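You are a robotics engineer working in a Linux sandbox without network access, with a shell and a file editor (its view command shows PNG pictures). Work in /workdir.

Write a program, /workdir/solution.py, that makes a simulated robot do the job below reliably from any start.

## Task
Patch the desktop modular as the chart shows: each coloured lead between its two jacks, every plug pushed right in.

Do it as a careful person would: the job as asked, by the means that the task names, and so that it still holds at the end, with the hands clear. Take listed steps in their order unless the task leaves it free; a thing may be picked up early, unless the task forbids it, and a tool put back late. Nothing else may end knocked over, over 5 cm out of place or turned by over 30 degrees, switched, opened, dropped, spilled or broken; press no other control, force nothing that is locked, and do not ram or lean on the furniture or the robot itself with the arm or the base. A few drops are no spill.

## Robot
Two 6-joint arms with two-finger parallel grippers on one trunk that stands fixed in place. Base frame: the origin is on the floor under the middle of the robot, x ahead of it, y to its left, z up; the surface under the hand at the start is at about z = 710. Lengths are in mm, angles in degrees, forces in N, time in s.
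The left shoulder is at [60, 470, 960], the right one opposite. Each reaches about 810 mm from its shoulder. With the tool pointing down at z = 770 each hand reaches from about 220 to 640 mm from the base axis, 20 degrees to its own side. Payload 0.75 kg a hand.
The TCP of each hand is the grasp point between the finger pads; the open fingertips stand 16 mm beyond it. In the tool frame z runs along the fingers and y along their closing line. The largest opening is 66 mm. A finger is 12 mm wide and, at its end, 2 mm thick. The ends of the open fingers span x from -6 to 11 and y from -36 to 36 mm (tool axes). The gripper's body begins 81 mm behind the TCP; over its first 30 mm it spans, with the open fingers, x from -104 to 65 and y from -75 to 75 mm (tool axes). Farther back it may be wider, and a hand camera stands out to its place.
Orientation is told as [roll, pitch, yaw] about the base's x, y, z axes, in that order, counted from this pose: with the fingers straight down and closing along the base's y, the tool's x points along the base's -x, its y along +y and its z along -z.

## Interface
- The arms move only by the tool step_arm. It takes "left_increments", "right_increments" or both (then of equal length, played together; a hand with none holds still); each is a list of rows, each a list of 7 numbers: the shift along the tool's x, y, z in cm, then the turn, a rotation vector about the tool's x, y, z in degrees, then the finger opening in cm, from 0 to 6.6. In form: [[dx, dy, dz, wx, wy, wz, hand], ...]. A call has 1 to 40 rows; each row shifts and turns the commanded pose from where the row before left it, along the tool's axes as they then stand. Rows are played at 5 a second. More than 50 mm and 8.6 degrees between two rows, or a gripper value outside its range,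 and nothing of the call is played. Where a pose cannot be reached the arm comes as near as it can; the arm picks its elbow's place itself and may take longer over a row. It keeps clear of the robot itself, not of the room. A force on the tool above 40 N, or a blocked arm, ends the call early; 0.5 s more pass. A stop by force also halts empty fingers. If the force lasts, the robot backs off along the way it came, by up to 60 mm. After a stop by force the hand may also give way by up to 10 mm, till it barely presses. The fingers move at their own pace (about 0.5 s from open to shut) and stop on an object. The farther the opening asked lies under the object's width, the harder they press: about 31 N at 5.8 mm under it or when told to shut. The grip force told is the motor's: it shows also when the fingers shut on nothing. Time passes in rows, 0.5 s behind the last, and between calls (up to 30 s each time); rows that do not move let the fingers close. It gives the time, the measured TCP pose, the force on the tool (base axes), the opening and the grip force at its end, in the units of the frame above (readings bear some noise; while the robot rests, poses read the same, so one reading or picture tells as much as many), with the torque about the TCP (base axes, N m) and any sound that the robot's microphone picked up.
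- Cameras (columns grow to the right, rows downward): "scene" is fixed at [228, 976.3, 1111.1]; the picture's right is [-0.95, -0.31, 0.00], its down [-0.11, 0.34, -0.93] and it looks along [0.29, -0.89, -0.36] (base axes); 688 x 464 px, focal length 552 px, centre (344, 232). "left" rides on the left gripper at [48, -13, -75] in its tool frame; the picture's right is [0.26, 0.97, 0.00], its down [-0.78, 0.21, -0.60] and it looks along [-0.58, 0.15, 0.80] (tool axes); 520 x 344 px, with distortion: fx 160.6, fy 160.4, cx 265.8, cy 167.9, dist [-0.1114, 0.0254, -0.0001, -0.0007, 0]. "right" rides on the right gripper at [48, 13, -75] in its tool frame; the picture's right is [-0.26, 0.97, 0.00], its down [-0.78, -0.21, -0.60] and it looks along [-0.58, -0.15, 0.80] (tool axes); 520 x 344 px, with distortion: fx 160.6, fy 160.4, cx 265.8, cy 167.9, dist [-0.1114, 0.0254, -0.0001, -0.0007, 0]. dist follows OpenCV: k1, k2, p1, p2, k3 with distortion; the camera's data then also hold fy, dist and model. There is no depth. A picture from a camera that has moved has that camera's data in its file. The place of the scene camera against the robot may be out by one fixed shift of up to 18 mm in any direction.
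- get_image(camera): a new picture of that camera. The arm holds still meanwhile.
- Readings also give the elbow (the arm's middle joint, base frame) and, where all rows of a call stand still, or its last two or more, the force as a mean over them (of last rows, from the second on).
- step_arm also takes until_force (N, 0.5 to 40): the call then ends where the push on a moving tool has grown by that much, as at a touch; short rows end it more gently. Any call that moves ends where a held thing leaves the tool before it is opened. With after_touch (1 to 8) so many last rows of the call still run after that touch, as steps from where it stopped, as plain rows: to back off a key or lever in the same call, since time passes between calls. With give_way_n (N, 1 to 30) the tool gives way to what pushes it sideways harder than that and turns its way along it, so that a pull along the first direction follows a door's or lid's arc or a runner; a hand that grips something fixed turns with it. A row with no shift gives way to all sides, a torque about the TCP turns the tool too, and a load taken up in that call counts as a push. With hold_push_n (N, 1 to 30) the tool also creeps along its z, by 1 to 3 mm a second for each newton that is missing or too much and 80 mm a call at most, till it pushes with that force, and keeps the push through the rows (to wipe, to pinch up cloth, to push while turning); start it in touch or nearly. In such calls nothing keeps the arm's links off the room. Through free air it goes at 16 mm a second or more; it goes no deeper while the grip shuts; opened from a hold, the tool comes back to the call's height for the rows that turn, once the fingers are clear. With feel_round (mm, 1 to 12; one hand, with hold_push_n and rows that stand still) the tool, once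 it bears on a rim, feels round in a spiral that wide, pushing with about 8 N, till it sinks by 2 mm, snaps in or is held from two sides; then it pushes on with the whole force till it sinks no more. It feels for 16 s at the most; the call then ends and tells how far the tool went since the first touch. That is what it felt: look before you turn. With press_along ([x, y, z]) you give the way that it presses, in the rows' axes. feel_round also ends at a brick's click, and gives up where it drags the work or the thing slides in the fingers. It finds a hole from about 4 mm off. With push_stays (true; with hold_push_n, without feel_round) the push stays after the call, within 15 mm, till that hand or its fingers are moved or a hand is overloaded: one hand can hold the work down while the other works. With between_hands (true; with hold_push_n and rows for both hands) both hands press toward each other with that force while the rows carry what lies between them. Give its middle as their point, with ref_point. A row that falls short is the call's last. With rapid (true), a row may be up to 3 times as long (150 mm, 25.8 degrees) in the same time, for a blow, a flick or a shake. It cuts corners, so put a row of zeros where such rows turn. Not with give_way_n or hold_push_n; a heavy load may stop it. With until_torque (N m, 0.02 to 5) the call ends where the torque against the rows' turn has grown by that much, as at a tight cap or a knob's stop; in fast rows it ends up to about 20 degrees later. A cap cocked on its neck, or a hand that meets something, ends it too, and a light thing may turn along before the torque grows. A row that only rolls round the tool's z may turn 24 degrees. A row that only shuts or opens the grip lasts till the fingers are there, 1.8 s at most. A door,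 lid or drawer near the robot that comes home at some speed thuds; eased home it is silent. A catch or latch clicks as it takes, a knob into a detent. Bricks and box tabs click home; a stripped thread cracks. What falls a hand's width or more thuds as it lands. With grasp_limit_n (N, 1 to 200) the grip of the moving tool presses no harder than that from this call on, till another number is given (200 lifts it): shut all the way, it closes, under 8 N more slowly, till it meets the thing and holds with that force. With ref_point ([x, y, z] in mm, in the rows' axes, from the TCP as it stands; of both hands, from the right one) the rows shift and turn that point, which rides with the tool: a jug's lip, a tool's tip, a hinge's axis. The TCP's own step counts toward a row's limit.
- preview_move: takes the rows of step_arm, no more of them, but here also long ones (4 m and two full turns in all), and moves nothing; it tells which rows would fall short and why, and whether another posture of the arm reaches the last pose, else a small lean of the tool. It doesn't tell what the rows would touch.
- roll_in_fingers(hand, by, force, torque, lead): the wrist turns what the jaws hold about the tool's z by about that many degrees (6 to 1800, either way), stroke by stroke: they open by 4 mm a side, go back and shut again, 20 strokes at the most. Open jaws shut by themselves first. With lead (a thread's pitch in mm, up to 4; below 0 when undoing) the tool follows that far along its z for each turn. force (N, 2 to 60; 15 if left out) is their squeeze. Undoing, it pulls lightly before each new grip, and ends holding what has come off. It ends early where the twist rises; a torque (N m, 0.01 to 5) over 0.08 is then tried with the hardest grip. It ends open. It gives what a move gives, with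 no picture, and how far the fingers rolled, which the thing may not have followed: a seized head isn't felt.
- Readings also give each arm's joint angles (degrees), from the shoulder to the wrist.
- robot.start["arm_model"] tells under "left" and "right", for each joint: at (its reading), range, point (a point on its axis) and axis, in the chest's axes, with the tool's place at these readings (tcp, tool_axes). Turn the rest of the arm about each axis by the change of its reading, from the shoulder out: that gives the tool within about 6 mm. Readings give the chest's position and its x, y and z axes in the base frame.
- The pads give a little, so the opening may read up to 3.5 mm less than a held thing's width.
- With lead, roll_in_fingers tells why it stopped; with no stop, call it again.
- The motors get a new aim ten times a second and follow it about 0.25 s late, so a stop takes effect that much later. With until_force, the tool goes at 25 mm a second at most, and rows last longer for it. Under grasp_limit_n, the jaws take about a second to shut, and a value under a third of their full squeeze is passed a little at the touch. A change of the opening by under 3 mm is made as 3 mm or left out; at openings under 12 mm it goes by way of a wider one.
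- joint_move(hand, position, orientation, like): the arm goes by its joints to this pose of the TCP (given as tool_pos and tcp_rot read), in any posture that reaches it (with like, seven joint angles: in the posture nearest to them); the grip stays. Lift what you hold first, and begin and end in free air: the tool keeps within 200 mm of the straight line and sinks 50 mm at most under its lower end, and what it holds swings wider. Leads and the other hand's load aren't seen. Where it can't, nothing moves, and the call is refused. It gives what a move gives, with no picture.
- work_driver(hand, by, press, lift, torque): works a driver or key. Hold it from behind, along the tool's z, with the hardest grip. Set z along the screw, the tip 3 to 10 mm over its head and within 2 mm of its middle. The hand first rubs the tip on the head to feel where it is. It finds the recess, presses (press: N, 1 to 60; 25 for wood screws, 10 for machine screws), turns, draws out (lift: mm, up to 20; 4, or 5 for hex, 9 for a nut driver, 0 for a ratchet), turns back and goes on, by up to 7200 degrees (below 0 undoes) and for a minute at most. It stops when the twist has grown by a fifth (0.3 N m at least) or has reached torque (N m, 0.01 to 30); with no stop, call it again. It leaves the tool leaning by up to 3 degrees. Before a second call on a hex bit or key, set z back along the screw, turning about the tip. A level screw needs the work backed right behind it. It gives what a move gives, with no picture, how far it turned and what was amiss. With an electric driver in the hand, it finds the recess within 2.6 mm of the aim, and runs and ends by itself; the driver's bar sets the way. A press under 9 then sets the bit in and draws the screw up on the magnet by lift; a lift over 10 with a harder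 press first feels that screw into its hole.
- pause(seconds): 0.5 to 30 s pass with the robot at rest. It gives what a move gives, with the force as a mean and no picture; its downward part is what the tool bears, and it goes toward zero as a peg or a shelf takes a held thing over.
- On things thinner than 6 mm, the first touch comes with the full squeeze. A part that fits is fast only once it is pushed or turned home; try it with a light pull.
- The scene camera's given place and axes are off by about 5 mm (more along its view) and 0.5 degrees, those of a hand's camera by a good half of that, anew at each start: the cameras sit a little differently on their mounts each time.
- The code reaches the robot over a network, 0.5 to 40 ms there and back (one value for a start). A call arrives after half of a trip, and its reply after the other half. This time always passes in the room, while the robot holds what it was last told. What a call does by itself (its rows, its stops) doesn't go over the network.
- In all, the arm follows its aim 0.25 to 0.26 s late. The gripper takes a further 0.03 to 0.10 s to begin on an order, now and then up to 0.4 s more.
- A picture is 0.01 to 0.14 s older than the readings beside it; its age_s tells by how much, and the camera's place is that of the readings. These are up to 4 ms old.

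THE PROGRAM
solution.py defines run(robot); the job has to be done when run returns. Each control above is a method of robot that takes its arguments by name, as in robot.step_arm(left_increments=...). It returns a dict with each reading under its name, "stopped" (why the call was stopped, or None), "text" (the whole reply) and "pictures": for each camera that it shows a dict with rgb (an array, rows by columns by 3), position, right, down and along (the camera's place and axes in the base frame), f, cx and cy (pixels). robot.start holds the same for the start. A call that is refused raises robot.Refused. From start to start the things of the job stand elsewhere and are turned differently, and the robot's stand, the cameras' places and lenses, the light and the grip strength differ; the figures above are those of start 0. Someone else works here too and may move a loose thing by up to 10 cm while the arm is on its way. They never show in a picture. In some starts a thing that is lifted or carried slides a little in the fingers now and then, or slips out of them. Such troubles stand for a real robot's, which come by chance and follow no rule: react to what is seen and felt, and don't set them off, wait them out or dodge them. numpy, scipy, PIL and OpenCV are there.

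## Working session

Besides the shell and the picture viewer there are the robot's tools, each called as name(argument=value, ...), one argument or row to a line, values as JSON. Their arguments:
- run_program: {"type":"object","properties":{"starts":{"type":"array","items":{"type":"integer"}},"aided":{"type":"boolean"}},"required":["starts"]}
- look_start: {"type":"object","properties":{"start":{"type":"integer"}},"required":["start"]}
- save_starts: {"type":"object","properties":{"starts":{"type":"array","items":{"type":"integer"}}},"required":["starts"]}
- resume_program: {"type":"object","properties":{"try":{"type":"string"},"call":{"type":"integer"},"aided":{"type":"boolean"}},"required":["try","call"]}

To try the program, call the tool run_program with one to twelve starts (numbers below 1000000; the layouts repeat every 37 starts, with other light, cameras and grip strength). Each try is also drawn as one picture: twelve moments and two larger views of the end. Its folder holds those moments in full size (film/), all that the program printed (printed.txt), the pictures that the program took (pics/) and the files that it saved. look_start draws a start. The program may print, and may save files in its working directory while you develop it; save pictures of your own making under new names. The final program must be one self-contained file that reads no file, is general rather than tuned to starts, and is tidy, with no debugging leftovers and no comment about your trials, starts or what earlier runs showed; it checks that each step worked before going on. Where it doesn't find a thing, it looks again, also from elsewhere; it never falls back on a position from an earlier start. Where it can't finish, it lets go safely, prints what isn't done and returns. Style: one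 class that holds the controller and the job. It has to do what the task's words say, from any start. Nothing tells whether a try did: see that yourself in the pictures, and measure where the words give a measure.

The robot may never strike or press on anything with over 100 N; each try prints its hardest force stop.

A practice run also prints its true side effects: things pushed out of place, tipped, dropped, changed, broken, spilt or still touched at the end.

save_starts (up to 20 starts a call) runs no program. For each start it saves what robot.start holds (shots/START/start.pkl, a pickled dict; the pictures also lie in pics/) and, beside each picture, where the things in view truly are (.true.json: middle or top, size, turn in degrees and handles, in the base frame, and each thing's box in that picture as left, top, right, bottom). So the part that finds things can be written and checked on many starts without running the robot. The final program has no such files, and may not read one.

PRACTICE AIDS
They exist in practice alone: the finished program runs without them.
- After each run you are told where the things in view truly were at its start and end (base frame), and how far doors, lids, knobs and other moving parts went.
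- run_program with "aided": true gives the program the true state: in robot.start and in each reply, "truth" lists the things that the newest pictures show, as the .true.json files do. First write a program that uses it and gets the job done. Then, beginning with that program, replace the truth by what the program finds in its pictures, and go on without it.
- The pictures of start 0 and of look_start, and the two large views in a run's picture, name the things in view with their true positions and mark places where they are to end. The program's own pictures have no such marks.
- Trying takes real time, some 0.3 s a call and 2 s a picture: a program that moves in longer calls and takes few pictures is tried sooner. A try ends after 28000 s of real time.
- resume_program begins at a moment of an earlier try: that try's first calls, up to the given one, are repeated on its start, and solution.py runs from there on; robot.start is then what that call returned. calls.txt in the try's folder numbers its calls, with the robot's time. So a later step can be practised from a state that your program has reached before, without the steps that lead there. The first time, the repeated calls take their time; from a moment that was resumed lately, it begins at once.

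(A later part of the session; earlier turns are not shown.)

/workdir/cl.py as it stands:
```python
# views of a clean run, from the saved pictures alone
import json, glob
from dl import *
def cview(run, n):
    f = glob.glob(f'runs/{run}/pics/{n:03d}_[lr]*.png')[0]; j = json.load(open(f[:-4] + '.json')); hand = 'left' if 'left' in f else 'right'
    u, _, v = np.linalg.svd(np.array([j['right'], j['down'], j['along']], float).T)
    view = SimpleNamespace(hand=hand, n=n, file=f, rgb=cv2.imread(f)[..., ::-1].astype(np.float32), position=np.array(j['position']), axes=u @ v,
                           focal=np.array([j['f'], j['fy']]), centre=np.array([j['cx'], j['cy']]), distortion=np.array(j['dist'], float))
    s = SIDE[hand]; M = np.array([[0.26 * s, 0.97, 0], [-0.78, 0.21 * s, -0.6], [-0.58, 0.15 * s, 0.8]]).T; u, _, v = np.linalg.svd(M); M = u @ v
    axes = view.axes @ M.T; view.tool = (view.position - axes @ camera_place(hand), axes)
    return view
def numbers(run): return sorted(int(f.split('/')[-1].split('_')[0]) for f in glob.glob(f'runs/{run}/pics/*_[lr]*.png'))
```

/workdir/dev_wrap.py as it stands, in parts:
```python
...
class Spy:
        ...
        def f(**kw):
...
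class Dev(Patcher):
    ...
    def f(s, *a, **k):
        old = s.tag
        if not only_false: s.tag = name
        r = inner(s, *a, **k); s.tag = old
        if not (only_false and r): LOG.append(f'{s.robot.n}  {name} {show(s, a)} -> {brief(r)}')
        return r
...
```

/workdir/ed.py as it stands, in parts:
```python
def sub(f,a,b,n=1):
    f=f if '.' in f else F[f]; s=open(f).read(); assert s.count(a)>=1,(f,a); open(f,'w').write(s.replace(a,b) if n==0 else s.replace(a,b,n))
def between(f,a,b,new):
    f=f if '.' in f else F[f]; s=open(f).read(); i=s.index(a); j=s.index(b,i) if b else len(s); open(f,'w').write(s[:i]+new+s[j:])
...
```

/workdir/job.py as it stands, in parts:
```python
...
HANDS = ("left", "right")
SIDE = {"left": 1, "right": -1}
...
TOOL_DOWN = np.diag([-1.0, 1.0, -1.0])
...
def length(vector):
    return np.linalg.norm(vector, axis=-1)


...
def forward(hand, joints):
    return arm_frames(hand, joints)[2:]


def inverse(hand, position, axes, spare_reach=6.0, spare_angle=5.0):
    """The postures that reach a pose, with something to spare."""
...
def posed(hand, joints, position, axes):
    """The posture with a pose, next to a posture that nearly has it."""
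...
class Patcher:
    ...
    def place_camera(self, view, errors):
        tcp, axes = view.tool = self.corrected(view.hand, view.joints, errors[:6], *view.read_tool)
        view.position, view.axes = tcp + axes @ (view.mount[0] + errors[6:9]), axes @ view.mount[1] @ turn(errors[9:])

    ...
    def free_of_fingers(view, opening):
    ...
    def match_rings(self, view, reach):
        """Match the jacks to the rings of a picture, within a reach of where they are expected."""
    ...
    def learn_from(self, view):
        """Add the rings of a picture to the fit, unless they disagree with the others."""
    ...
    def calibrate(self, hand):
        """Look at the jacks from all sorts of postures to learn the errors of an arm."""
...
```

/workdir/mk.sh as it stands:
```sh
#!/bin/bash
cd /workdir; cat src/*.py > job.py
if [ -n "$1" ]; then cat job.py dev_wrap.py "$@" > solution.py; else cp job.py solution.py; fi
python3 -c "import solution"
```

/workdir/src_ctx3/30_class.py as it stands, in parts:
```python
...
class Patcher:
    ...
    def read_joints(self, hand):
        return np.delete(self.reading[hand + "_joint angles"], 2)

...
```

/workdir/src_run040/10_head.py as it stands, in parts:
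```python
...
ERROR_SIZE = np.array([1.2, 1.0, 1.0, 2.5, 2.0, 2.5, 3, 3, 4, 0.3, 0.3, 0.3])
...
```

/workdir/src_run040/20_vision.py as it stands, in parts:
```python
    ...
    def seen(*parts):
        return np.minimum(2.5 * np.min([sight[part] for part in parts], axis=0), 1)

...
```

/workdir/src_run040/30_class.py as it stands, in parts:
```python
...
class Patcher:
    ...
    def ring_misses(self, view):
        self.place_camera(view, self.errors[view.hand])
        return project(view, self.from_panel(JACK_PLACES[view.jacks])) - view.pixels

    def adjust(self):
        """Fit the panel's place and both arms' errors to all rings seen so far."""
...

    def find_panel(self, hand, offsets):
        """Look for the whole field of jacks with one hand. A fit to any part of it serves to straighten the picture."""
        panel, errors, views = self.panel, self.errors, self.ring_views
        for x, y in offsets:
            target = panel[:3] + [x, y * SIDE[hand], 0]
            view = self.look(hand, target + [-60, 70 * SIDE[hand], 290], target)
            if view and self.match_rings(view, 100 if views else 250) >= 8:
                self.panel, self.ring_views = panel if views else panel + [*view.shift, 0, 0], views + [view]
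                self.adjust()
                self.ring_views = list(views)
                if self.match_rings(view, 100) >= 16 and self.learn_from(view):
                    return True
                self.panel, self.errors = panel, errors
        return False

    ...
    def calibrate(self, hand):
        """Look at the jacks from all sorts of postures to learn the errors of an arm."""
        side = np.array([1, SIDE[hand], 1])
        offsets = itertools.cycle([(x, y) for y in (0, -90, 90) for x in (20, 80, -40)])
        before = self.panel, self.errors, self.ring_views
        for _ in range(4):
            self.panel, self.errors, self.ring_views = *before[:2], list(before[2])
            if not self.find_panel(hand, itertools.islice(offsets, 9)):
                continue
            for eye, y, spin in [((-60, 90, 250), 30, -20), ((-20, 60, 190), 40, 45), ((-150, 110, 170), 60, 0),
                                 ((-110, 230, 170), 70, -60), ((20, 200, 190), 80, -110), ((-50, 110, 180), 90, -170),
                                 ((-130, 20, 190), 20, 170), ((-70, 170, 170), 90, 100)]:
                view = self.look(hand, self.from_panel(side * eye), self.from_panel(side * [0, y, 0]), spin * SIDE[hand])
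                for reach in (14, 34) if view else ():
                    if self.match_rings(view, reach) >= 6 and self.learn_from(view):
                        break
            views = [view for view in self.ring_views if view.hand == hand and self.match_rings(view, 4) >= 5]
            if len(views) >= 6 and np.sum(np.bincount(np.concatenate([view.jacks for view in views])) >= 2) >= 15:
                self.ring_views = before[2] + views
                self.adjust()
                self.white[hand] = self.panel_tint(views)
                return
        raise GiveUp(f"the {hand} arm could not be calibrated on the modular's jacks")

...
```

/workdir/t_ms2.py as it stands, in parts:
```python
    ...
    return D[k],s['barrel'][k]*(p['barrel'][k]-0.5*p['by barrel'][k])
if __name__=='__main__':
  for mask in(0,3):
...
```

View /workdir/v.png

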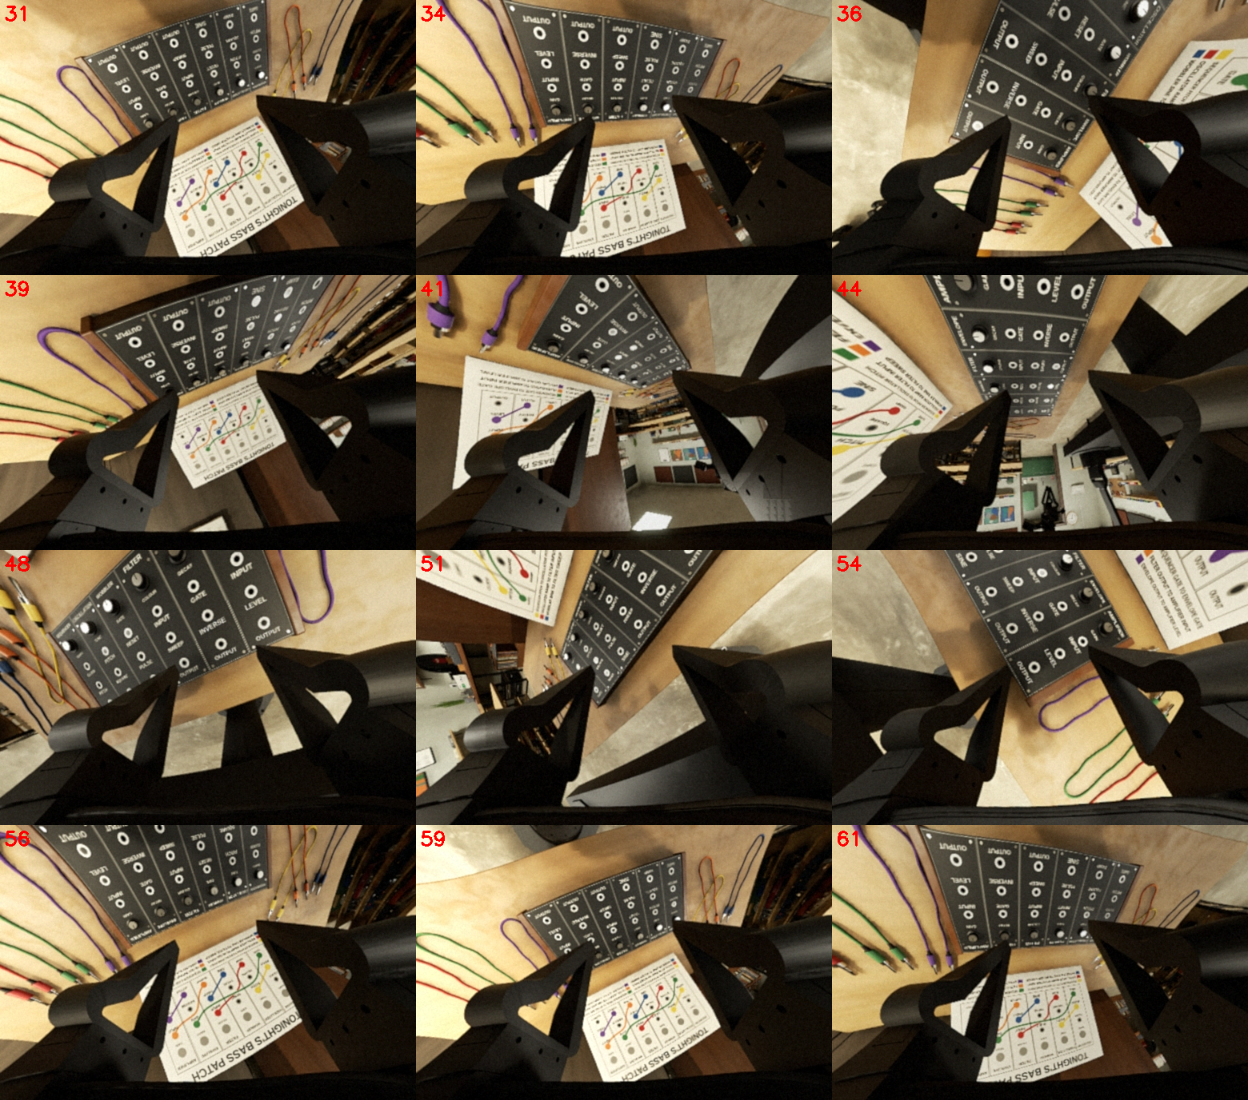

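```bash
cd /workdir && cat > t_cal4.py <<'E'
# replay of the calibration of a clean run from its saved pictures
from cl import *
import job, time
def replay(run, verbose=True, cls=Patcher):
    ns = iter([n for n in numbers(run) if n > 0])
    b = cls.__new__(cls); b.panel = np.array([410., 0, 744, 0]); b.errors = {h: np.zeros(12) for h in HANDS}; b.ring_views = []; b.white = {}
    b.chart = None; b.standing = {}; b.held = {h: None for h in HANDS}; b.grip = {h: 66. for h in HANDS}; b.signs = collections.Counter(); b.depths = {}
    home = lambda h: min(inverse(h, np.array([330.0, 430.0 * SIDE[h], 990.0]), TOOL_DOWN), key=lambda q: abs(q[3]))
    b.read_joints = {h: home(h) for h in HANDS}
    b.park = lambda h: b.read_joints.__setitem__(h, home(h))
    def travel(h, q, margin=45): b.read_joints[h] = q - b.errors[h][:6]; return True
    b.travel = travel
    def picture(h):
        n = next(ns); v = cview(run, n); assert v.hand == h, (n, h)
        tcp, axes = v.tool
        miss = length(forward(h, b.read_joints[h])[0] - tcp)
        v.joints = b.read_joints[h] = posed(h, b.read_joints[h], tcp, axes); v.read_tool = (tcp, axes)
        v.mount = ((v.position - tcp) @ axes, axes.T @ v.axes); v.miss = miss
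        b.place_camera(v, b.errors[h]); v.free = b.free_of_fingers(v, 66.); b.all_views.append(v); return v
    b.picture = picture; b.all_views = []
    if verbose:
        def mr(v, reach):
            r = cls.match_rings(b, v, reach)
            if reach > 4: print('   match', v.hand, v.n, 'reach', reach, '->', r, getattr(v, 'shift', np.zeros(2)).round(), 'posemiss', round(v.miss))
            return r
        b.match_rings = mr
        def lf(v):
            r = cls.learn_from(b, v); print('   learn', v.n, r, len(v.jacks), b.errors[v.hand].round(1), b.panel.round(1)); return r
        b.learn_from = lf
    for h in HANDS:
        try: b.calibrate(h); print(run, h, 'ok', len(b.all_views), b.errors[h].round(1), b.panel.round(1))
        except (GiveUp, StopIteration, AssertionError) as e: print(run, h, 'FAILED', repr(e)); break
    return b
if __name__ == '__main__':
    replay(sys.argv[1])
E
python3 t_cal4.py 040_start315 2>&1 | cut -c1-190 | head -120
```

```text
   match left 6 reach 250 -> 18 [-8. 12.] posemiss 3
   match left 6 reach 100 -> 18 [-0. -0.] posemiss 3
   learn 6 True 18 [-0.  -0.3 -0.2 -0.4 -0.3 -0.2 -0.  -0.1 -0.3 -0.  -0.   0. ] [407.5  10.7 743.8   1.6]
   match left 8 reach 14 -> 16 [1. 1.] posemiss 1
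   learn 8 True 16 [ 0.  -0.2 -0.2 -0.2 -0.3 -1.3 -1.  -0.3 -0.8 -0.1 -0.   0. ] [408.5  10.1 743.7   0.5]
   match left 10 reach 14 -> 9 [-2.  4.] posemiss 4
   learn 10 True 9 [-0.  -0.2 -0.8 -0.7  0.3 -0.8  1.1 -2.  -1.2  0.  -0.   0. ] [408.3  10.6 746.2   0.8]
   match left 13 reach 14 -> 18 [ 7. -3.] posemiss 3
   learn 13 True 18 [ 0.  -0.1 -0.2 -0.4 -0.2 -0.6  1.9 -2.1 -7.2 -0.2  0.   0. ] [405.5  12.8 748.3   1.1]
   match left 15 reach 14 -> 14 [-0.  4.] posemiss 4
   learn 15 True 14 [-0.   0.1 -0.6 -0.1 -0.6 -1.1  1.9 -4.7 -0.7 -0.4  0.6  0.4] [408.8   7.5 742.9   1. ]
   match left 18 reach 14 -> 12 [-1.  2.] posemiss 2
   learn 18 True 12 [ 0.  -0.1 -0.3 -0.2 -0.5 -0.9  0.5 -4.  -3.  -0.3  0.6  0.4] [408.4  10.3 745.4   1.1]
   match left 22 reach 14 -> 13 [2. 0.] posemiss 1
   learn 22 False 13 [ 0.  -0.1 -0.3 -0.2 -0.5 -0.9  0.5 -4.  -3.  -0.3  0.6  0.4] [408.4  10.3 745.4   1.1]
   match left 22 reach 34 -> 13 [2. 0.] posemiss 1
   learn 22 False 13 [ 0.  -0.1 -0.3 -0.2 -0.5 -0.9  0.5 -4.  -3.  -0.3  0.6  0.4] [408.4  10.3 745.4   1.1]
   match left 24 reach 14 -> 16 [3. 1.] posemiss 4
   learn 24 False 16 [ 0.  -0.1 -0.3 -0.2 -0.5 -0.9  0.5 -4.  -3.  -0.3  0.6  0.4] [408.4  10.3 745.4   1.1]
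   match left 24 reach 34 -> 16 [3. 1.] posemiss 4
   learn 24 False 16 [ 0.  -0.1 -0.3 -0.2 -0.5 -0.9  0.5 -4.  -3.  -0.3  0.6  0.4] [408.4  10.3 745.4   1.1]
   match left 27 reach 14 -> 8 [ 2. -3.] posemiss 1
   learn 27 False 8 [ 0.  -0.1 -0.3 -0.2 -0.5 -0.9  0.5 -4.  -3.  -0.3  0.6  0.4] [408.4  10.3 745.4   1.1]
   match left 27 reach 34 -> 8 [ 2. -3.] posemiss 1
   learn 27 False 8 [ 0.  -0.1 -0.3 -0.2 -0.5 -0.9  0.5 -4.  -3.  -0.3  0.6  0.4] [408.4  10.3 745.4   1.1]
040_start315 left ok 9 [ 0.  -0.1 -0.3 -0.2 -0.5 -0.9  0.4 -4.  -3.1 -0.3  0.6  0.4] [408.3  10.4 745.4   1.1]
   match right 31 reach 100 -> 18 [ -1. -14.] posemiss 3
   match right 31 reach 100 -> 18 [-0.  0.] posemiss 3
   learn 31 True 18 [-1.  -0.5 -0.3  2.6 -0.5  1.2 -0.2 -0.2 -0.8  0.   0.   0. ] [409.8  11.6 745.3   1.3]
   match right 34 reach 14 -> 17 [-2. -1.] posemiss 1
   learn 34 True 17 [-0.8 -0.6 -0.4  2.7 -0.4  1.5 -1.4 -3.1 -0.9 -0.1 -0.   0. ] [408.8  10.8 745.3   1.2]
   match right 36 reach 14 -> 8 [ 0. -1.] posemiss 2
   learn 36 True 8 [-0.7 -0.4 -0.9  2.5 -0.2  1.5 -0.6 -3.1 -0.4 -0.1 -0.   0. ] [409.7  11.4 745.5   1.3]
   match right 39 reach 14 -> 17 [7. 1.] posemiss 4
   learn 39 False 17 [-0.7 -0.4 -0.9  2.5 -0.2  1.5 -0.6 -3.1 -0.4 -0.1 -0.   0. ] [409.7  11.4 745.5   1.3]
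   match right 39 reach 34 -> 17 [7. 1.] posemiss 4
   learn 39 False 17 [-0.7 -0.4 -0.9  2.5 -0.2  1.5 -0.6 -3.1 -0.4 -0.1 -0.   0. ] [409.7  11.4 745.5   1.3]
   match right 41 reach 14 -> 12 [11.  6.] posemiss 9
   learn 41 False 12 [-0.7 -0.4 -0.9  2.5 -0.2  1.5 -0.6 -3.1 -0.4 -0.1 -0.   0. ] [409.7  11.4 745.5   1.3]
   match right 41 reach 34 -> 12 [11.  6.] posemiss 9
   learn 41 False 12 [-0.7 -0.4 -0.9  2.5 -0.2  1.5 -0.6 -3.1 -0.4 -0.1 -0.   0. ] [409.7  11.4 745.5   1.3]
   match right 44 reach 14 -> 12 [7. 7.] posemiss 5
   learn 44 False 12 [-0.7 -0.4 -0.9  2.5 -0.2  1.5 -0.6 -3.1 -0.4 -0.1 -0.   0. ] [409.7  11.4 745.5   1.3]
   match right 44 reach 34 -> 12 [7. 7.] posemiss 5
   learn 44 False 12 [-0.7 -0.4 -0.9  2.5 -0.2  1.5 -0.6 -3.1 -0.4 -0.1 -0.   0. ] [409.7  11.4 745.5   1.3]
   match right 48 reach 14 -> 13 [3. 8.] posemiss 6
   learn 48 True 13 [-0.8 -0.6 -0.1  2.8 -0.8  1.6  0.1 -2.  -2.4 -0.3 -0.2 -0.1] [408.1  10.3 745.7   0.9]
   match right 51 reach 14 -> 11 [ 2. -1.] posemiss 45
   learn 51 False 11 [-0.8 -0.6 -0.1  2.8 -0.8  1.6  0.1 -2.  -2.4 -0.3 -0.2 -0.1] [408.1  10.3 745.7   0.9]
   match right 51 reach 34 -> 11 [ 2. -1.] posemiss 45
   learn 51 False 11 [-0.8 -0.6 -0.1  2.8 -0.8  1.6  0.1 -2.  -2.4 -0.3 -0.2 -0.1] [408.1  10.3 745.7   0.9]
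   match right 54 reach 14 -> 8 [ 0. -1.] posemiss 3
   learn 54 False 8 [-0.8 -0.6 -0.1  2.8 -0.8  1.6  0.1 -2.  -2.4 -0.3 -0.2 -0.1] [408.1  10.3 745.7   0.9]
   match right 54 reach 34 -> 8 [ 0. -1.] posemiss 3
   learn 54 False 8 [-0.8 -0.6 -0.1  2.8 -0.8  1.6  0.1 -2.  -2.4 -0.3 -0.2 -0.1] [408.1  10.3 745.7   0.9]
   match right 56 reach 100 -> 17 [ 42. -14.] posemiss 3
   match right 56 reach 100 -> 17 [ 0. -0.] posemiss 3
   learn 56 False 17 [-1.4  0.2  0.4  6.8  2.7  1.7 -0.2 -0.5 -0.6  0.1 -0.   0. ] [411.1  12.5 745.3   1.4]
   match right 59 reach 100 -> 16 [ -2. -11.] posemiss 2
   match right 59 reach 100 -> 16 [0. 0.] posemiss 2
   learn 59 True 16 [-1.  -0.6 -0.3  2.5 -0.5  1.3 -0.2 -0.3 -0.9  0.   0.   0. ] [409.8  11.6 745.2   1.3]
   match right 61 reach 14 -> 16 [-1. -1.] posemiss 3
   learn 61 True 16 [-0.9 -0.6 -0.2  2.8 -0.5  1.5 -1.4 -2.4 -1.2 -0.1 -0.   0. ] [408.6  10.7 745.4   1.1]
   match right 64 reach 14 -> 8 [ 1. -1.] posemiss 1
   learn 64 True 8 [-0.6 -0.5 -0.4  2.4 -0.5  1.9  0.  -3.1 -1.7 -0.2  0.   0.1] [408.1  10.2 745.6   1. ]
   match right 66 reach 14 -> 17 [4. 1.] posemiss 4
   learn 66 True 17 [-0.6 -0.4 -0.2  2.5 -0.8  2.   0.2 -3.2 -3.9 -0.2  0.   0.1] [408.   10.2 746.1   0.8]
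   match right 69 reach 14 -> 12 [-0. -1.] posemiss 5
   learn 69 False 12 [-0.6 -0.4 -0.2  2.5 -0.8  2.   0.2 -3.2 -3.9 -0.2  0.   0.1] [408.   10.2 746.1   0.8]
   match right 69 reach 34 -> 12 [-0. -1.] posemiss 5
   learn 69 False 12 [-0.6 -0.4 -0.2  2.5 -0.8  2.   0.2 -3.2 -3.9 -0.2  0.   0.1] [408.   10.2 746.1   0.8]
   match right 71 reach 14 -> 13 [ 1. -0.] posemiss 2
   learn 71 False 13 [-0.6 -0.4 -0.2  2.5 -0.8  2.   0.2 -3.2 -3.9 -0.2  0.   0.1] [408.   10.2 746.1   0.8]
   match right 71 reach 34 -> 13 [ 1. -0.] posemiss 2
   learn 71 False 13 [-0.6 -0.4 -0.2  2.5 -0.8  2.   0.2 -3.2 -3.9 -0.2  0.   0.1] [408.   10.2 746.1   0.8]
   match right 75 reach 14 -> 13 [1. 1.] posemiss 1
   learn 75 False 13 [-0.6 -0.4 -0.2  2.5 -0.8  2.   0.2 -3.2 -3.9 -0.2  0.   0.1] [408.   10.2 746.1   0.8]
   match right 75 reach 34 -> 13 [1. 1.] posemiss 1
   learn 75 False 13 [-0.6 -0.4 -0.2  2.5 -0.8  2.   0.2 -3.2 -3.9 -0.2  0.   0.1] [408.   10.2 746.1   0.8]
   match right 77 reach 14 -> 15 [2. 0.] posemiss 5
   learn 77 False 15 [-0.6 -0.4 -0.2  2.5 -0.8  2.   0.2 -3.2 -3.9 -0.2  0.   0.1] [408.   10.2 746.1   0.8]
   match right 77 reach 34 -> 15 [2. 0.] posemiss 5
   learn 77 False 15 [-0.6 -0.4 -0.2  2.5 -0.8  2.   0.2 -3.2 -3.9 -0.2  0.   0.1] [408.   10.2 746.1   0.8]
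   match right 80 reach 14 -> 8 [0. 0.] posemiss 2
   learn 80 False 8 [-0.6 -0.4 -0.2  2.5 -0.8  2.   0.2 -3.2 -3.9 -0.2  0.   0.1] [408.   10.2 746.1   0.8]
   match right 80 reach 34 -> 8 [0. 0.] posemiss 2
   learn 80 False 8 [-0.6 -0.4 -0.2  2.5 -0.8  2.   0.2 -3.2 -3.9 -0.2  0.   0.1] [408.   10.2 746.1   0.8]
   match right 82 reach 100 -> 14 [  6. -10.] posemiss 3
   match right 82 reach 100 -> 14 [-0.  0.] posemiss 3
   match right 84 reach 100 -> 11 [  8. -12.] posemiss 3
   match right 84 reach 100 -> 11 [-0.  0.] posemiss 3
   match right 87 reach 100 -> 15 [ 6. -7.] posemiss 2
   match right 87 reach 100 -> 15 [0. 0.] posemiss 2
   match right 89 reach 100 -> 17 [ -9. -21.] posemiss 3
   match right 89 reach 100 -> 17 [-0.  0.] posemiss 3
   learn 89 True 17 [-1.1 -0.5 -0.3  2.6 -0.4  1.3 -0.3 -0.2 -0.9  0.   0.   0. ] [408.6  10.7 745.2   1.1]
   match right 91 reach 14 -> 16 [ 0. -1.] posemiss 2
   learn 91 True 16 [-1.  -0.6 -0.1  2.5 -0.7  1.3 -0.9 -0.4 -1.1 -0.   0.   0.1] [409.5  11.4 745.3   1.2]
   match right 94 reach 14 -> 9 [ 3. -1.] posemiss 1
   learn 94 True 9 [-0.8 -0.2 -0.5  2.6 -1.   1.3  0.4 -2.5 -3.1 -0.1 -0.1 -0. ] [409.6  11.5 745.1   1.2]
   match right 96 reach 14 -> 17 [-1. -1.] posemiss 5
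   learn 96 False 17 [-0.8 -0.2 -0.5  2.6 -1.   1.3  0.4 -2.5 -3.1 -0.1 -0.1 -0. ] [409.6  11.5 745.1   1.2]
   match right 96 reach 34 -> 17 [-1. -1.] posemiss 5
   learn 96 False 17 [-0.8 -0.2 -0.5  2.6 -1.   1.3  0.4 -2.5 -3.1 -0.1 -0.1 -0. ] [409.6  11.5 745.1   1.2]
   match right 98 reach 14 -> 12 [-1. -2.] posemiss 5
   learn 98 False 12 [-0.8 -0.2 -0.5  2.6 -1.   1.3  0.4 -2.5 -3.1 -0.1 -0.1 -0. ] [409.6  11.5 745.1   1.2]
   match right 98 reach 34 -> 12 [-1. -2.] posemiss 5
   learn 98 False 12 [-0.8 -0.2 -0.5  2.6 -1.   1.3  0.4 -2.5 -3.1 -0.1 -0.1 -0. ] [409.6  11.5 745.1   1.2]
   match right 101 reach 14 -> 12 [-1. -2.] posemiss 1
   learn 101 True 11 [-0.8 -0.3 -0.3  2.7 -0.9  1.4  1.2 -2.6 -3.  -0.4 -0.   0. ] [408.6  10.7 745.3   1. ]
   match right 105 reach 14 -> 13 [ 0. -2.] posemiss 0
   learn 105 False 13 [-0.8 -0.3 -0.3  2.7 -0.9  1.4  1.2 -2.6 -3.  -0.4 -0.   0. ] [408.6  10.7 745.3   1. ]
   match right 105 reach 34 -> 13 [ 0. -2.] posemiss 0
   learn 105 False 13 [-0.8 -0.3 -0.3  2.7 -0.9  1.4  1.2 -2.6 -3.  -0.4 -0.   0. ] [408.6  10.7 745.3   1. ]
   match right 107 reach 14 -> 16 [ 1. -2.] posemiss 6
   learn 107 False 16 [-0.8 -0.3 -0.3  2.7 -0.9  1.4  1.2 -2.6 -3.  -0.4 -0.   0. ] [408.6  10.7 745.3   1. ]
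   match right 107 reach 34 -> 16 [ 1. -2.] posemiss 6
   learn 107 False 16 [-0.8 -0.3 -0.3  2.7 -0.9  1.4  1.2 -2.6 -3.  -0.4 -0.   0. ] [408.6  10.7 745.3   1. ]
   match right 110 reach 14 -> 8 [ 1. -0.] posemiss 1
   learn 110 True 8 [-0.7 -0.2 -0.3  2.6 -0.9  1.6  0.9 -2.7 -4.1 -0.3 -0.   0. ] [408.3  10.5 745.5   0.9]
```

```bash
cd /workdir && cat > t_cal5.py <<'E'
from t_cal4 import *
class P(Patcher):
    def learn_from(self, view):
        before = self.panel, self.errors
        self.ring_views.append(view)
        self.adjust()
        n=self.match_rings(view, 4)
        m=[np.median(length(self.ring_misses(seen))) if len(seen.jacks) else 9 for seen in self.ring_views]
        ok = n >= 5 and np.all(np.abs(self.errors[view.hand]) < 5 * ERROR_SIZE) and max(m)<LIM
        print(view.hand[0],view.n,n,ok,np.round(m,2),self.errors[view.hand][6:].round(1), self.panel[2].round(1))
        if ok: return True
        self.ring_views.pop()
        self.panel, self.errors = before
        return False
LIM=float(sys.argv[2])
b=replay(sys.argv[1],False,P)
v=b.all_views
print([ (x.hand,x.focal,x.centre,x.distortion) for x in (v[0],v[-1])])
E
python3 t_cal5.py 040_start315 1.0 2>&1 | cut -c1-200 | head -36;  python3 t_cal5.py 040_start315 3.0 2>&1 | cut -c1-200 | head -30
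```

```text
l 6 18 True [0.08] [-0.  -0.1 -0.3 -0.  -0.   0. ] 743.8
l 8 16 True [0.09 0.09] [-1.  -0.3 -0.8 -0.1 -0.   0. ] 743.7
l 10 9 True [0.26 0.14 0.39] [ 1.1 -2.  -1.2  0.  -0.   0. ] 746.2
l 13 18 True [0.33 0.16 0.23 0.15] [ 1.9 -2.1 -7.2 -0.2  0.   0. ] 748.3
l 15 14 True [0.37 0.23 0.51 0.34 0.23] [ 1.9 -4.7 -0.7 -0.4  0.6  0.4] 742.9
l 18 12 True [0.37 0.4  0.88 0.31 0.23 0.24] [ 0.5 -4.  -3.  -0.3  0.6  0.4] 745.4
l 22 13 False [0.24 0.34 1.64 0.24 0.12 0.12 0.3 ] [-0.4 -2.6 -4.2 -0.1  0.3  0.3] 745.4
l 22 13 False [0.24 0.34 1.64 0.24 0.12 0.12 0.3 ] [-0.4 -2.6 -4.2 -0.1  0.3  0.3] 745.4
l 24 16 False [0.21 0.38 1.16 0.31 0.16 0.28 0.29] [ 0.2 -3.8 -4.4 -0.3  0.5  0.4] 747.2
l 24 16 False [0.21 0.38 1.16 0.31 0.16 0.28 0.29] [ 0.2 -3.8 -4.4 -0.3  0.5  0.4] 747.2
l 27 8 False [0.21 0.35 1.4  0.23 0.28 0.23 0.39] [ 0.1 -3.2 -4.6 -0.3  0.3  0.3] 747.2
l 27 8 False [0.21 0.35 1.4  0.23 0.28 0.23 0.39] [ 0.1 -3.2 -4.6 -0.3  0.3  0.3] 747.2
040_start315 left ok 9 [ 0.  -0.1 -0.3 -0.2 -0.5 -0.9  0.4 -4.  -3.1 -0.3  0.6  0.4] [408.3  10.4 745.4   1.1]
r 31 18 True [0.4  0.4  0.9  0.29 0.25 0.24 0.05] [-0.2 -0.2 -0.8  0.   0.   0. ] 745.3
r 34 17 True [0.4  0.4  0.91 0.29 0.25 0.25 0.04 0.08] [-1.4 -3.1 -0.9 -0.1 -0.   0. ] 745.3
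r 36 8 True [0.4  0.4  0.92 0.29 0.25 0.24 0.06 0.1  0.16] [-0.6 -3.1 -0.4 -0.1 -0.   0. ] 745.5
r 39 17 False [0.37 0.39 1.   0.3  0.29 0.23 0.09 0.12 0.19 0.14] [-0.6 -3.1 -4.6 -0.  -0.1 -0. ] 746.6
r 39 17 False [0.37 0.39 1.   0.3  0.29 0.23 0.09 0.12 0.19 0.14] [-0.6 -3.1 -4.6 -0.  -0.1 -0. ] 746.6
r 41 12 False [0.37 0.38 1.03 0.33 0.29 0.22 0.1  0.09 0.23 0.31] [ 0.2 -3.  -4.3 -0.3 -0.   0. ] 745.7
r 41 12 False [0.37 0.38 1.03 0.33 0.29 0.22 0.1  0.09 0.23 0.31] [ 0.2 -3.  -4.3 -0.3 -0.   0. ] 745.7
r 44 12 False [0.37 0.39 1.   0.31 0.28 0.23 0.1  0.13 0.17 0.19] [ 0.5 -2.8 -6.2 -0.2 -0.1 -0. ] 746.0
r 44 12 False [0.37 0.39 1.   0.31 0.28 0.23 0.1  0.13 0.17 0.19] [ 0.5 -2.8 -6.2 -0.2 -0.1 -0. ] 746.0
r 48 13 True [0.38 0.4  0.97 0.3  0.27 0.24 0.13 0.13 0.17 0.11] [ 0.1 -2.  -2.4 -0.3 -0.2 -0.1] 745.7
r 51 11 False [0.36 0.35 1.09 0.35 0.27 0.21 0.12 0.16 0.18 0.17 0.17] [ 1.  -2.  -3.7 -0.5 -0.1 -0. ] 745.8
r 51 11 False [0.36 0.35 1.09 0.35 0.27 0.21 0.12 0.16 0.18 0.17 0.17] [ 1.  -2.  -3.7 -0.5 -0.1 -0. ] 745.8
r 54 8 False [0.38 0.39 1.   0.32 0.28 0.23 0.13 0.13 0.14 0.17 0.15] [-0.3 -2.2 -2.2 -0.2 -0.2 -0.1] 745.5
r 54 8 False [0.38 0.39 1.   0.32 0.28 0.23 0.13 0.13 0.14 0.17 0.15] [-0.3 -2.2 -2.2 -0.2 -0.2 -0.1] 745.5
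r 56 17 False [0.4  0.4  0.9  0.29 0.26 0.24 1.07] [-0.2 -0.5 -0.6  0.  -0.   0. ] 745.3
r 59 16 True [0.4  0.4  0.9  0.29 0.26 0.24 0.06] [-0.2 -0.3 -0.9  0.   0.   0. ] 745.2
r 61 16 True [0.39 0.4  0.92 0.3  0.25 0.24 0.08 0.08] [-1.4 -2.4 -1.2 -0.1 -0.   0. ] 745.4
r 64 8 True [0.39 0.41 0.93 0.3  0.26 0.24 0.11 0.12 0.21] [ 0.  -3.1 -1.7 -0.2  0.   0.1] 745.6
r 66 17 True [0.37 0.39 1.   0.3  0.28 0.23 0.1  0.09 0.23 0.15] [ 0.2 -3.2 -3.9 -0.2  0.   0.1] 746.1
r 69 12 False [0.37 0.37 1.04 0.33 0.29 0.22 0.08 0.08 0.22 0.13 0.2 ] [ 0.6 -3.2 -4.1 -0.3  0.1  0.1] 745.9
r 69 12 False [0.37 0.37 1.04 0.33 0.29 0.22 0.08 0.08 0.22 0.13 0.2 ] [ 0.6 -3.2 -4.1 -0.3  0.1  0.1] 745.9
r 71 13 False [0.36 0.36 1.07 0.33 0.27 0.22 0.1  0.09 0.19 0.16 0.21] [ 1.  -2.9 -3.2 -0.4  0.   0.1] 746.1
r 71 13 False [0.36 0.36 1.07 0.33 0.27 0.22 0.1  0.09 0.19 0.16 0.21] [ 1.  -2.9 -3.2 -0.4  0.   0.1] 746.1
l 6 18 True [0.08] [-0.  -0.1 -0.3 -0.  -0.   0. ] 743.8
l 8 16 True [0.09 0.09] [-1.  -0.3 -0.8 -0.1 -0.   0. ] 743.7
l 10 9 True [0.26 0.14 0.39] [ 1.1 -2.  -1.2  0.  -0.   0. ] 746.2
l 13 18 True [0.33 0.16 0.23 0.15] [ 1.9 -2.1 -7.2 -0.2  0.   0. ] 748.3
l 15 14 True [0.37 0.23 0.51 0.34 0.23] [ 1.9 -4.7 -0.7 -0.4  0.6  0.4] 742.9
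l 18 12 True [0.37 0.4  0.88 0.31 0.23 0.24] [ 0.5 -4.  -3.  -0.3  0.6  0.4] 745.4
l 22 13 True [0.24 0.34 1.64 0.24 0.12 0.12 0.3 ] [-0.4 -2.6 -4.2 -0.1  0.3  0.3] 745.4
l 24 16 True [0.17 0.31 1.7  0.27 0.1  0.19 0.26 0.26] [-0.2 -2.8 -4.  -0.2  0.3  0.3] 745.7
l 27 8 True [0.16 0.28 1.83 0.25 0.14 0.18 0.28 0.3  0.29] [-0.2 -2.6 -4.1 -0.2  0.3  0.2] 745.8
040_start315 left ok 9 [ 0.   0.2 -0.6 -0.2 -0.3 -1.1 -0.2 -2.6 -4.2 -0.2  0.3  0.2] [409.1  10.3 745.8   0.7]
r 31 18 True [0.16 0.28 1.84 0.25 0.16 0.19 0.3  0.28 0.29 0.05] [-0.3 -0.2 -0.8  0.   0.   0. ] 745.8
r 34 17 True [0.16 0.28 1.83 0.26 0.16 0.19 0.31 0.28 0.29 0.04 0.07] [-1.4 -2.8 -0.9 -0.1 -0.   0. ] 745.8
r 36 8 True [0.16 0.28 1.84 0.25 0.16 0.19 0.3  0.28 0.29 0.06 0.08 0.15] [-0.6 -3.  -0.8 -0.1 -0.   0. ] 745.8
r 39 17 True [0.16 0.3  1.82 0.27 0.19 0.19 0.32 0.28 0.29 0.09 0.12 0.17 0.14] [-0.4 -2.9 -4.3 -0.1 -0.1 -0. ] 746.2
r 41 12 True [0.17 0.31 1.79 0.29 0.2  0.19 0.34 0.3  0.27 0.11 0.07 0.17 0.15 0.3 ] [-0.  -2.8 -4.1 -0.2 -0.1 -0. ] 746.1
r 44 12 True [0.19 0.32 1.74 0.31 0.21 0.18 0.37 0.31 0.25 0.15 0.11 0.16 0.15 0.26 0.26] [ 0.5 -2.6 -3.2 -0.3 -0.1 -0. ] 745.9
r 48 13 True [0.19 0.32 1.73 0.32 0.22 0.17 0.37 0.31 0.25 0.14 0.12 0.13 0.17 0.25 0.27 0.14] [ 0.6 -2.5 -3.3 -0.3 -0.1 -0. ] 746.2
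r 51 11 True [0.2  0.33 1.71 0.34 0.23 0.17 0.38 0.32 0.25 0.15 0.17 0.13 0.18 0.22 0.25 0.13 0.2 ] [ 1.  -2.3 -3.7 -0.4 -0.   0. ] 746.2
r 54 8 True [0.2  0.33 1.7  0.34 0.23 0.16 0.39 0.33 0.25 0.15 0.13 0.15 0.22 0.21 0.26 0.17 0.2  0.21] [ 1.  -2.4 -3.6 -0.4 -0.1  0. ] 746.1
040_start315 right ok 18 [-0.7 -0.2 -0.5  2.5 -0.9  2.   1.  -2.5 -3.6 -0.4 -0.1  0. ] [410.   11.1 746.1   0.6]
[('left', array([160.6, 160.4]), array([265.8, 167.9]), array([-0.11,  0.03, -0.  , -0.  ,  0.  ])), ('right', array([160.6, 160.4]), array([265.8, 167.9]), array([-0.11,  0.03, -0.  , -0.  ,  0.  ]))
```

```bash
cd /workdir && cat > e16.py <<'E'
from ed import *
between('cls', '    def learn_from(self, view):', '    def find_panel(self', '''    def learn_from(self, view):
        """Add the rings of a picture to the fit. A picture that disagrees with the others is left out, old or new."""
        before = self.panel, self.errors, self.ring_views
        self.ring_views = self.ring_views + [view]
        self.adjust()
        if self.match_rings(view, 4) >= 5 and np.all(np.abs(self.errors[view.hand]) < 5 * ERROR_SIZE):
            agreeing = [seen for seen in self.ring_views if np.median(length(self.ring_misses(seen))) < 1.0]
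            if len(agreeing) >= len(self.ring_views) - (len(agreeing) >= 4) and agreeing[-1] is view:
                self.ring_views = agreeing
                return True
        self.panel, self.errors, self.ring_views = before
        return False

''')
sub('cls', "self.ring_views = before[2] + views\n", "self.ring_views = [view for view in self.ring_views if view.hand != hand] + views\n")
E
cat ed.py; grep -n "ring_views" src/*.py
```

```text
def sub(f,a,b,n=1):
    f=f if '.' in f else F[f]; s=open(f).read(); assert s.count(a)>=1,(f,a); open(f,'w').write(s.replace(a,b) if n==0 else s.replace(a,b,n))
def between(f,a,b,new):
    f=f if '.' in f else F[f]; s=open(f).read(); i=s.index(a); j=s.index(b,i) if b else len(s); open(f,'w').write(s[:i]+new+s[j:])
F={'head':'src/10_head.py','vis':'src/20_vision.py','cls':'src/30_class.py','plugs':'src/40_plugs.py','plan':'src/50_plan.py','job':'src/60_job.py'}
src/30_class.py:22:        self.ring_views = []
src/30_class.py:418:            return np.concatenate(priors + [self.ring_misses(view).ravel() / 0.5 for view in self.ring_views])
src/30_class.py:428:        self.ring_views.append(view)
src/30_class.py:431:                and all(np.median(length(self.ring_misses(seen))) < 1.0 for seen in self.ring_views)):
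src/30_class.py:433:        self.ring_views.pop()
src/30_class.py:439:        panel, errors, views = self.panel, self.errors, self.ring_views
src/30_class.py:444:                self.panel, self.ring_views = panel if views else panel + [*view.shift, 0, 0], views + [view]
src/30_class.py:446:                self.ring_views = list(views)
src/30_class.py:493:        before = self.panel, self.errors, self.ring_views
src/30_class.py:495:            self.panel, self.errors, self.ring_views = *before[:2], list(before[2])
src/30_class.py:505:            views = [view for view in self.ring_views if view.hand == hand and self.match_rings(view, 4) >= 5]
src/30_class.py:507:                self.ring_views = before[2] + views
```

```bash
cd /workdir && cat > e16.py <<'E'
from ed import *
between('cls', '    def learn_from(self, view):', '    def find_panel(self', '''    def learn_from(self, view):
        """Add the rings of a picture to the fit. A picture that disagrees with the others is left out, old or new."""
        before = self.panel, self.errors, self.ring_views
        self.ring_views = self.ring_views + [view]
        self.adjust()
        if self.match_rings(view, 4) >= 5 and np.all(np.abs(self.errors[view.hand]) < 5 * ERROR_SIZE):
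            agrees = [np.median(length(self.ring_misses(seen))) < 1.0 for seen in self.ring_views]
            if all(agrees) or (agrees[-1] and agrees.count(False) == 1 and len(agrees) >= 5):
                self.ring_views = list(itertools.compress(self.ring_views, agrees))
                return True
        self.panel, self.errors, self.ring_views = before
        return False

''')
sub('cls', "self.ring_views = before[2] + views\n", "self.ring_views = [view for view in self.ring_views if view.hand != hand] + views\n")
sub('cls', "self.ring_views = list(views)", "self.ring_views = views")
sub('cls', "self.panel, self.errors, self.ring_views = *before[:2], list(before[2])", "self.panel, self.errors, self.ring_views = before")
E
python3 e16.py && ./mk.sh && cat > t_cal6.py <<'E'
from t_cal4 import *
for run in sys.argv[1:]:
    import io,contextlib
    with contextlib.redirect_stdout(io.StringIO()) as f: b=replay(run,False)
    m=[np.median(length(b.ring_misses(v))) for v in b.ring_views]
    print(run,'FAIL' if 'FAILED' in f.getvalue() else 'ok',len(b.all_views),[sum(v.hand==h for v in b.ring_views) for h in HANDS],'worst',np.round(max(m),2),b.panel.round(1),flush=True)
E
(python3 t_cal6.py $(ls runs | grep ^040) > a.txt &  python3 t_cal6.py $(ls runs | grep ^038) > b.txt; wait); cat a.txt b.txt
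```

```text
040_start312 ok 18 [9, 9] worst 0.25 [403.2   3.8 745.   -2. ]
040_start313 ok 18 [9, 8] worst 0.42 [449.1 -48.7 744.5  -0.5]
040_start314 ok 18 [9, 8] worst 0.35 [417.1   6.  744.    0.2]
040_start315 ok 18 [8, 9] worst 0.32 [410.7  10.5 745.9   0.6]
040_start316 ok 18 [9, 9] worst 0.67 [424.    6.2 742.4   6.5]
040_start317 ok 18 [9, 8] worst 0.29 [420.1  54.6 744.    2.5]
040_start318 ok 18 [9, 8] worst 0.35 [483.3  10.7 743.3  -3.4]
040_start319 ok 18 [9, 9] worst 0.34 [394.1 -65.7 743.2   1.2]
040_start320 ok 18 [9, 9] worst 0.37 [419.4 103.9 743.8  -2.8]
040_start321 ok 19 [8, 9] worst 0.27 [337.3   0.3 742.7   5.2]
040_start322 ok 20 [9, 9] worst 0.53 [390.5  91.3 745.2   2.2]
040_start323 ok 18 [9, 9] worst 0.56 [440.5  -0.3 745.   -3. ]
038_start300 ok 18 [8, 9] worst 0.49 [ 440.2 -104.5  742.9    1.5]
038_start301 ok 18 [9, 9] worst 0.33 [483.7 -52.8 743.6   1.8]
038_start302 ok 18 [9, 9] worst 0.26 [411.3   6.5 742.7  -7.2]
038_start303 ok 18 [9, 9] worst 0.45 [466.7  49.  744.3  -4.1]
038_start304 ok 18 [9, 9] worst 0.61 [ 421.7 -117.7  742.5    1.8]
038_start305 ok 18 [8, 9] worst 0.64 [412.   -5.1 746.7  -3.9]
038_start306 ok 18 [9, 9] worst 0.42 [403.4  55.4 743.2  -5.7]
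038_start307 ok 20 [8, 9] worst 0.26 [364.4 -58.3 741.6   2.3]
038_start308 ok 20 [9, 9] worst 0.99 [441.7  95.1 744.9  -3.2]
038_start309 ok 18 [9, 9] worst 0.55 [377.   10.  745.    2.1]
038_start310 ok 18 [8, 9] worst 0.39 [427.4  56.7 743.6  -0.1]
038_start311 ok 18 [9, 8] worst 0.43 [415.5   8.  744.5  -1.4]
```

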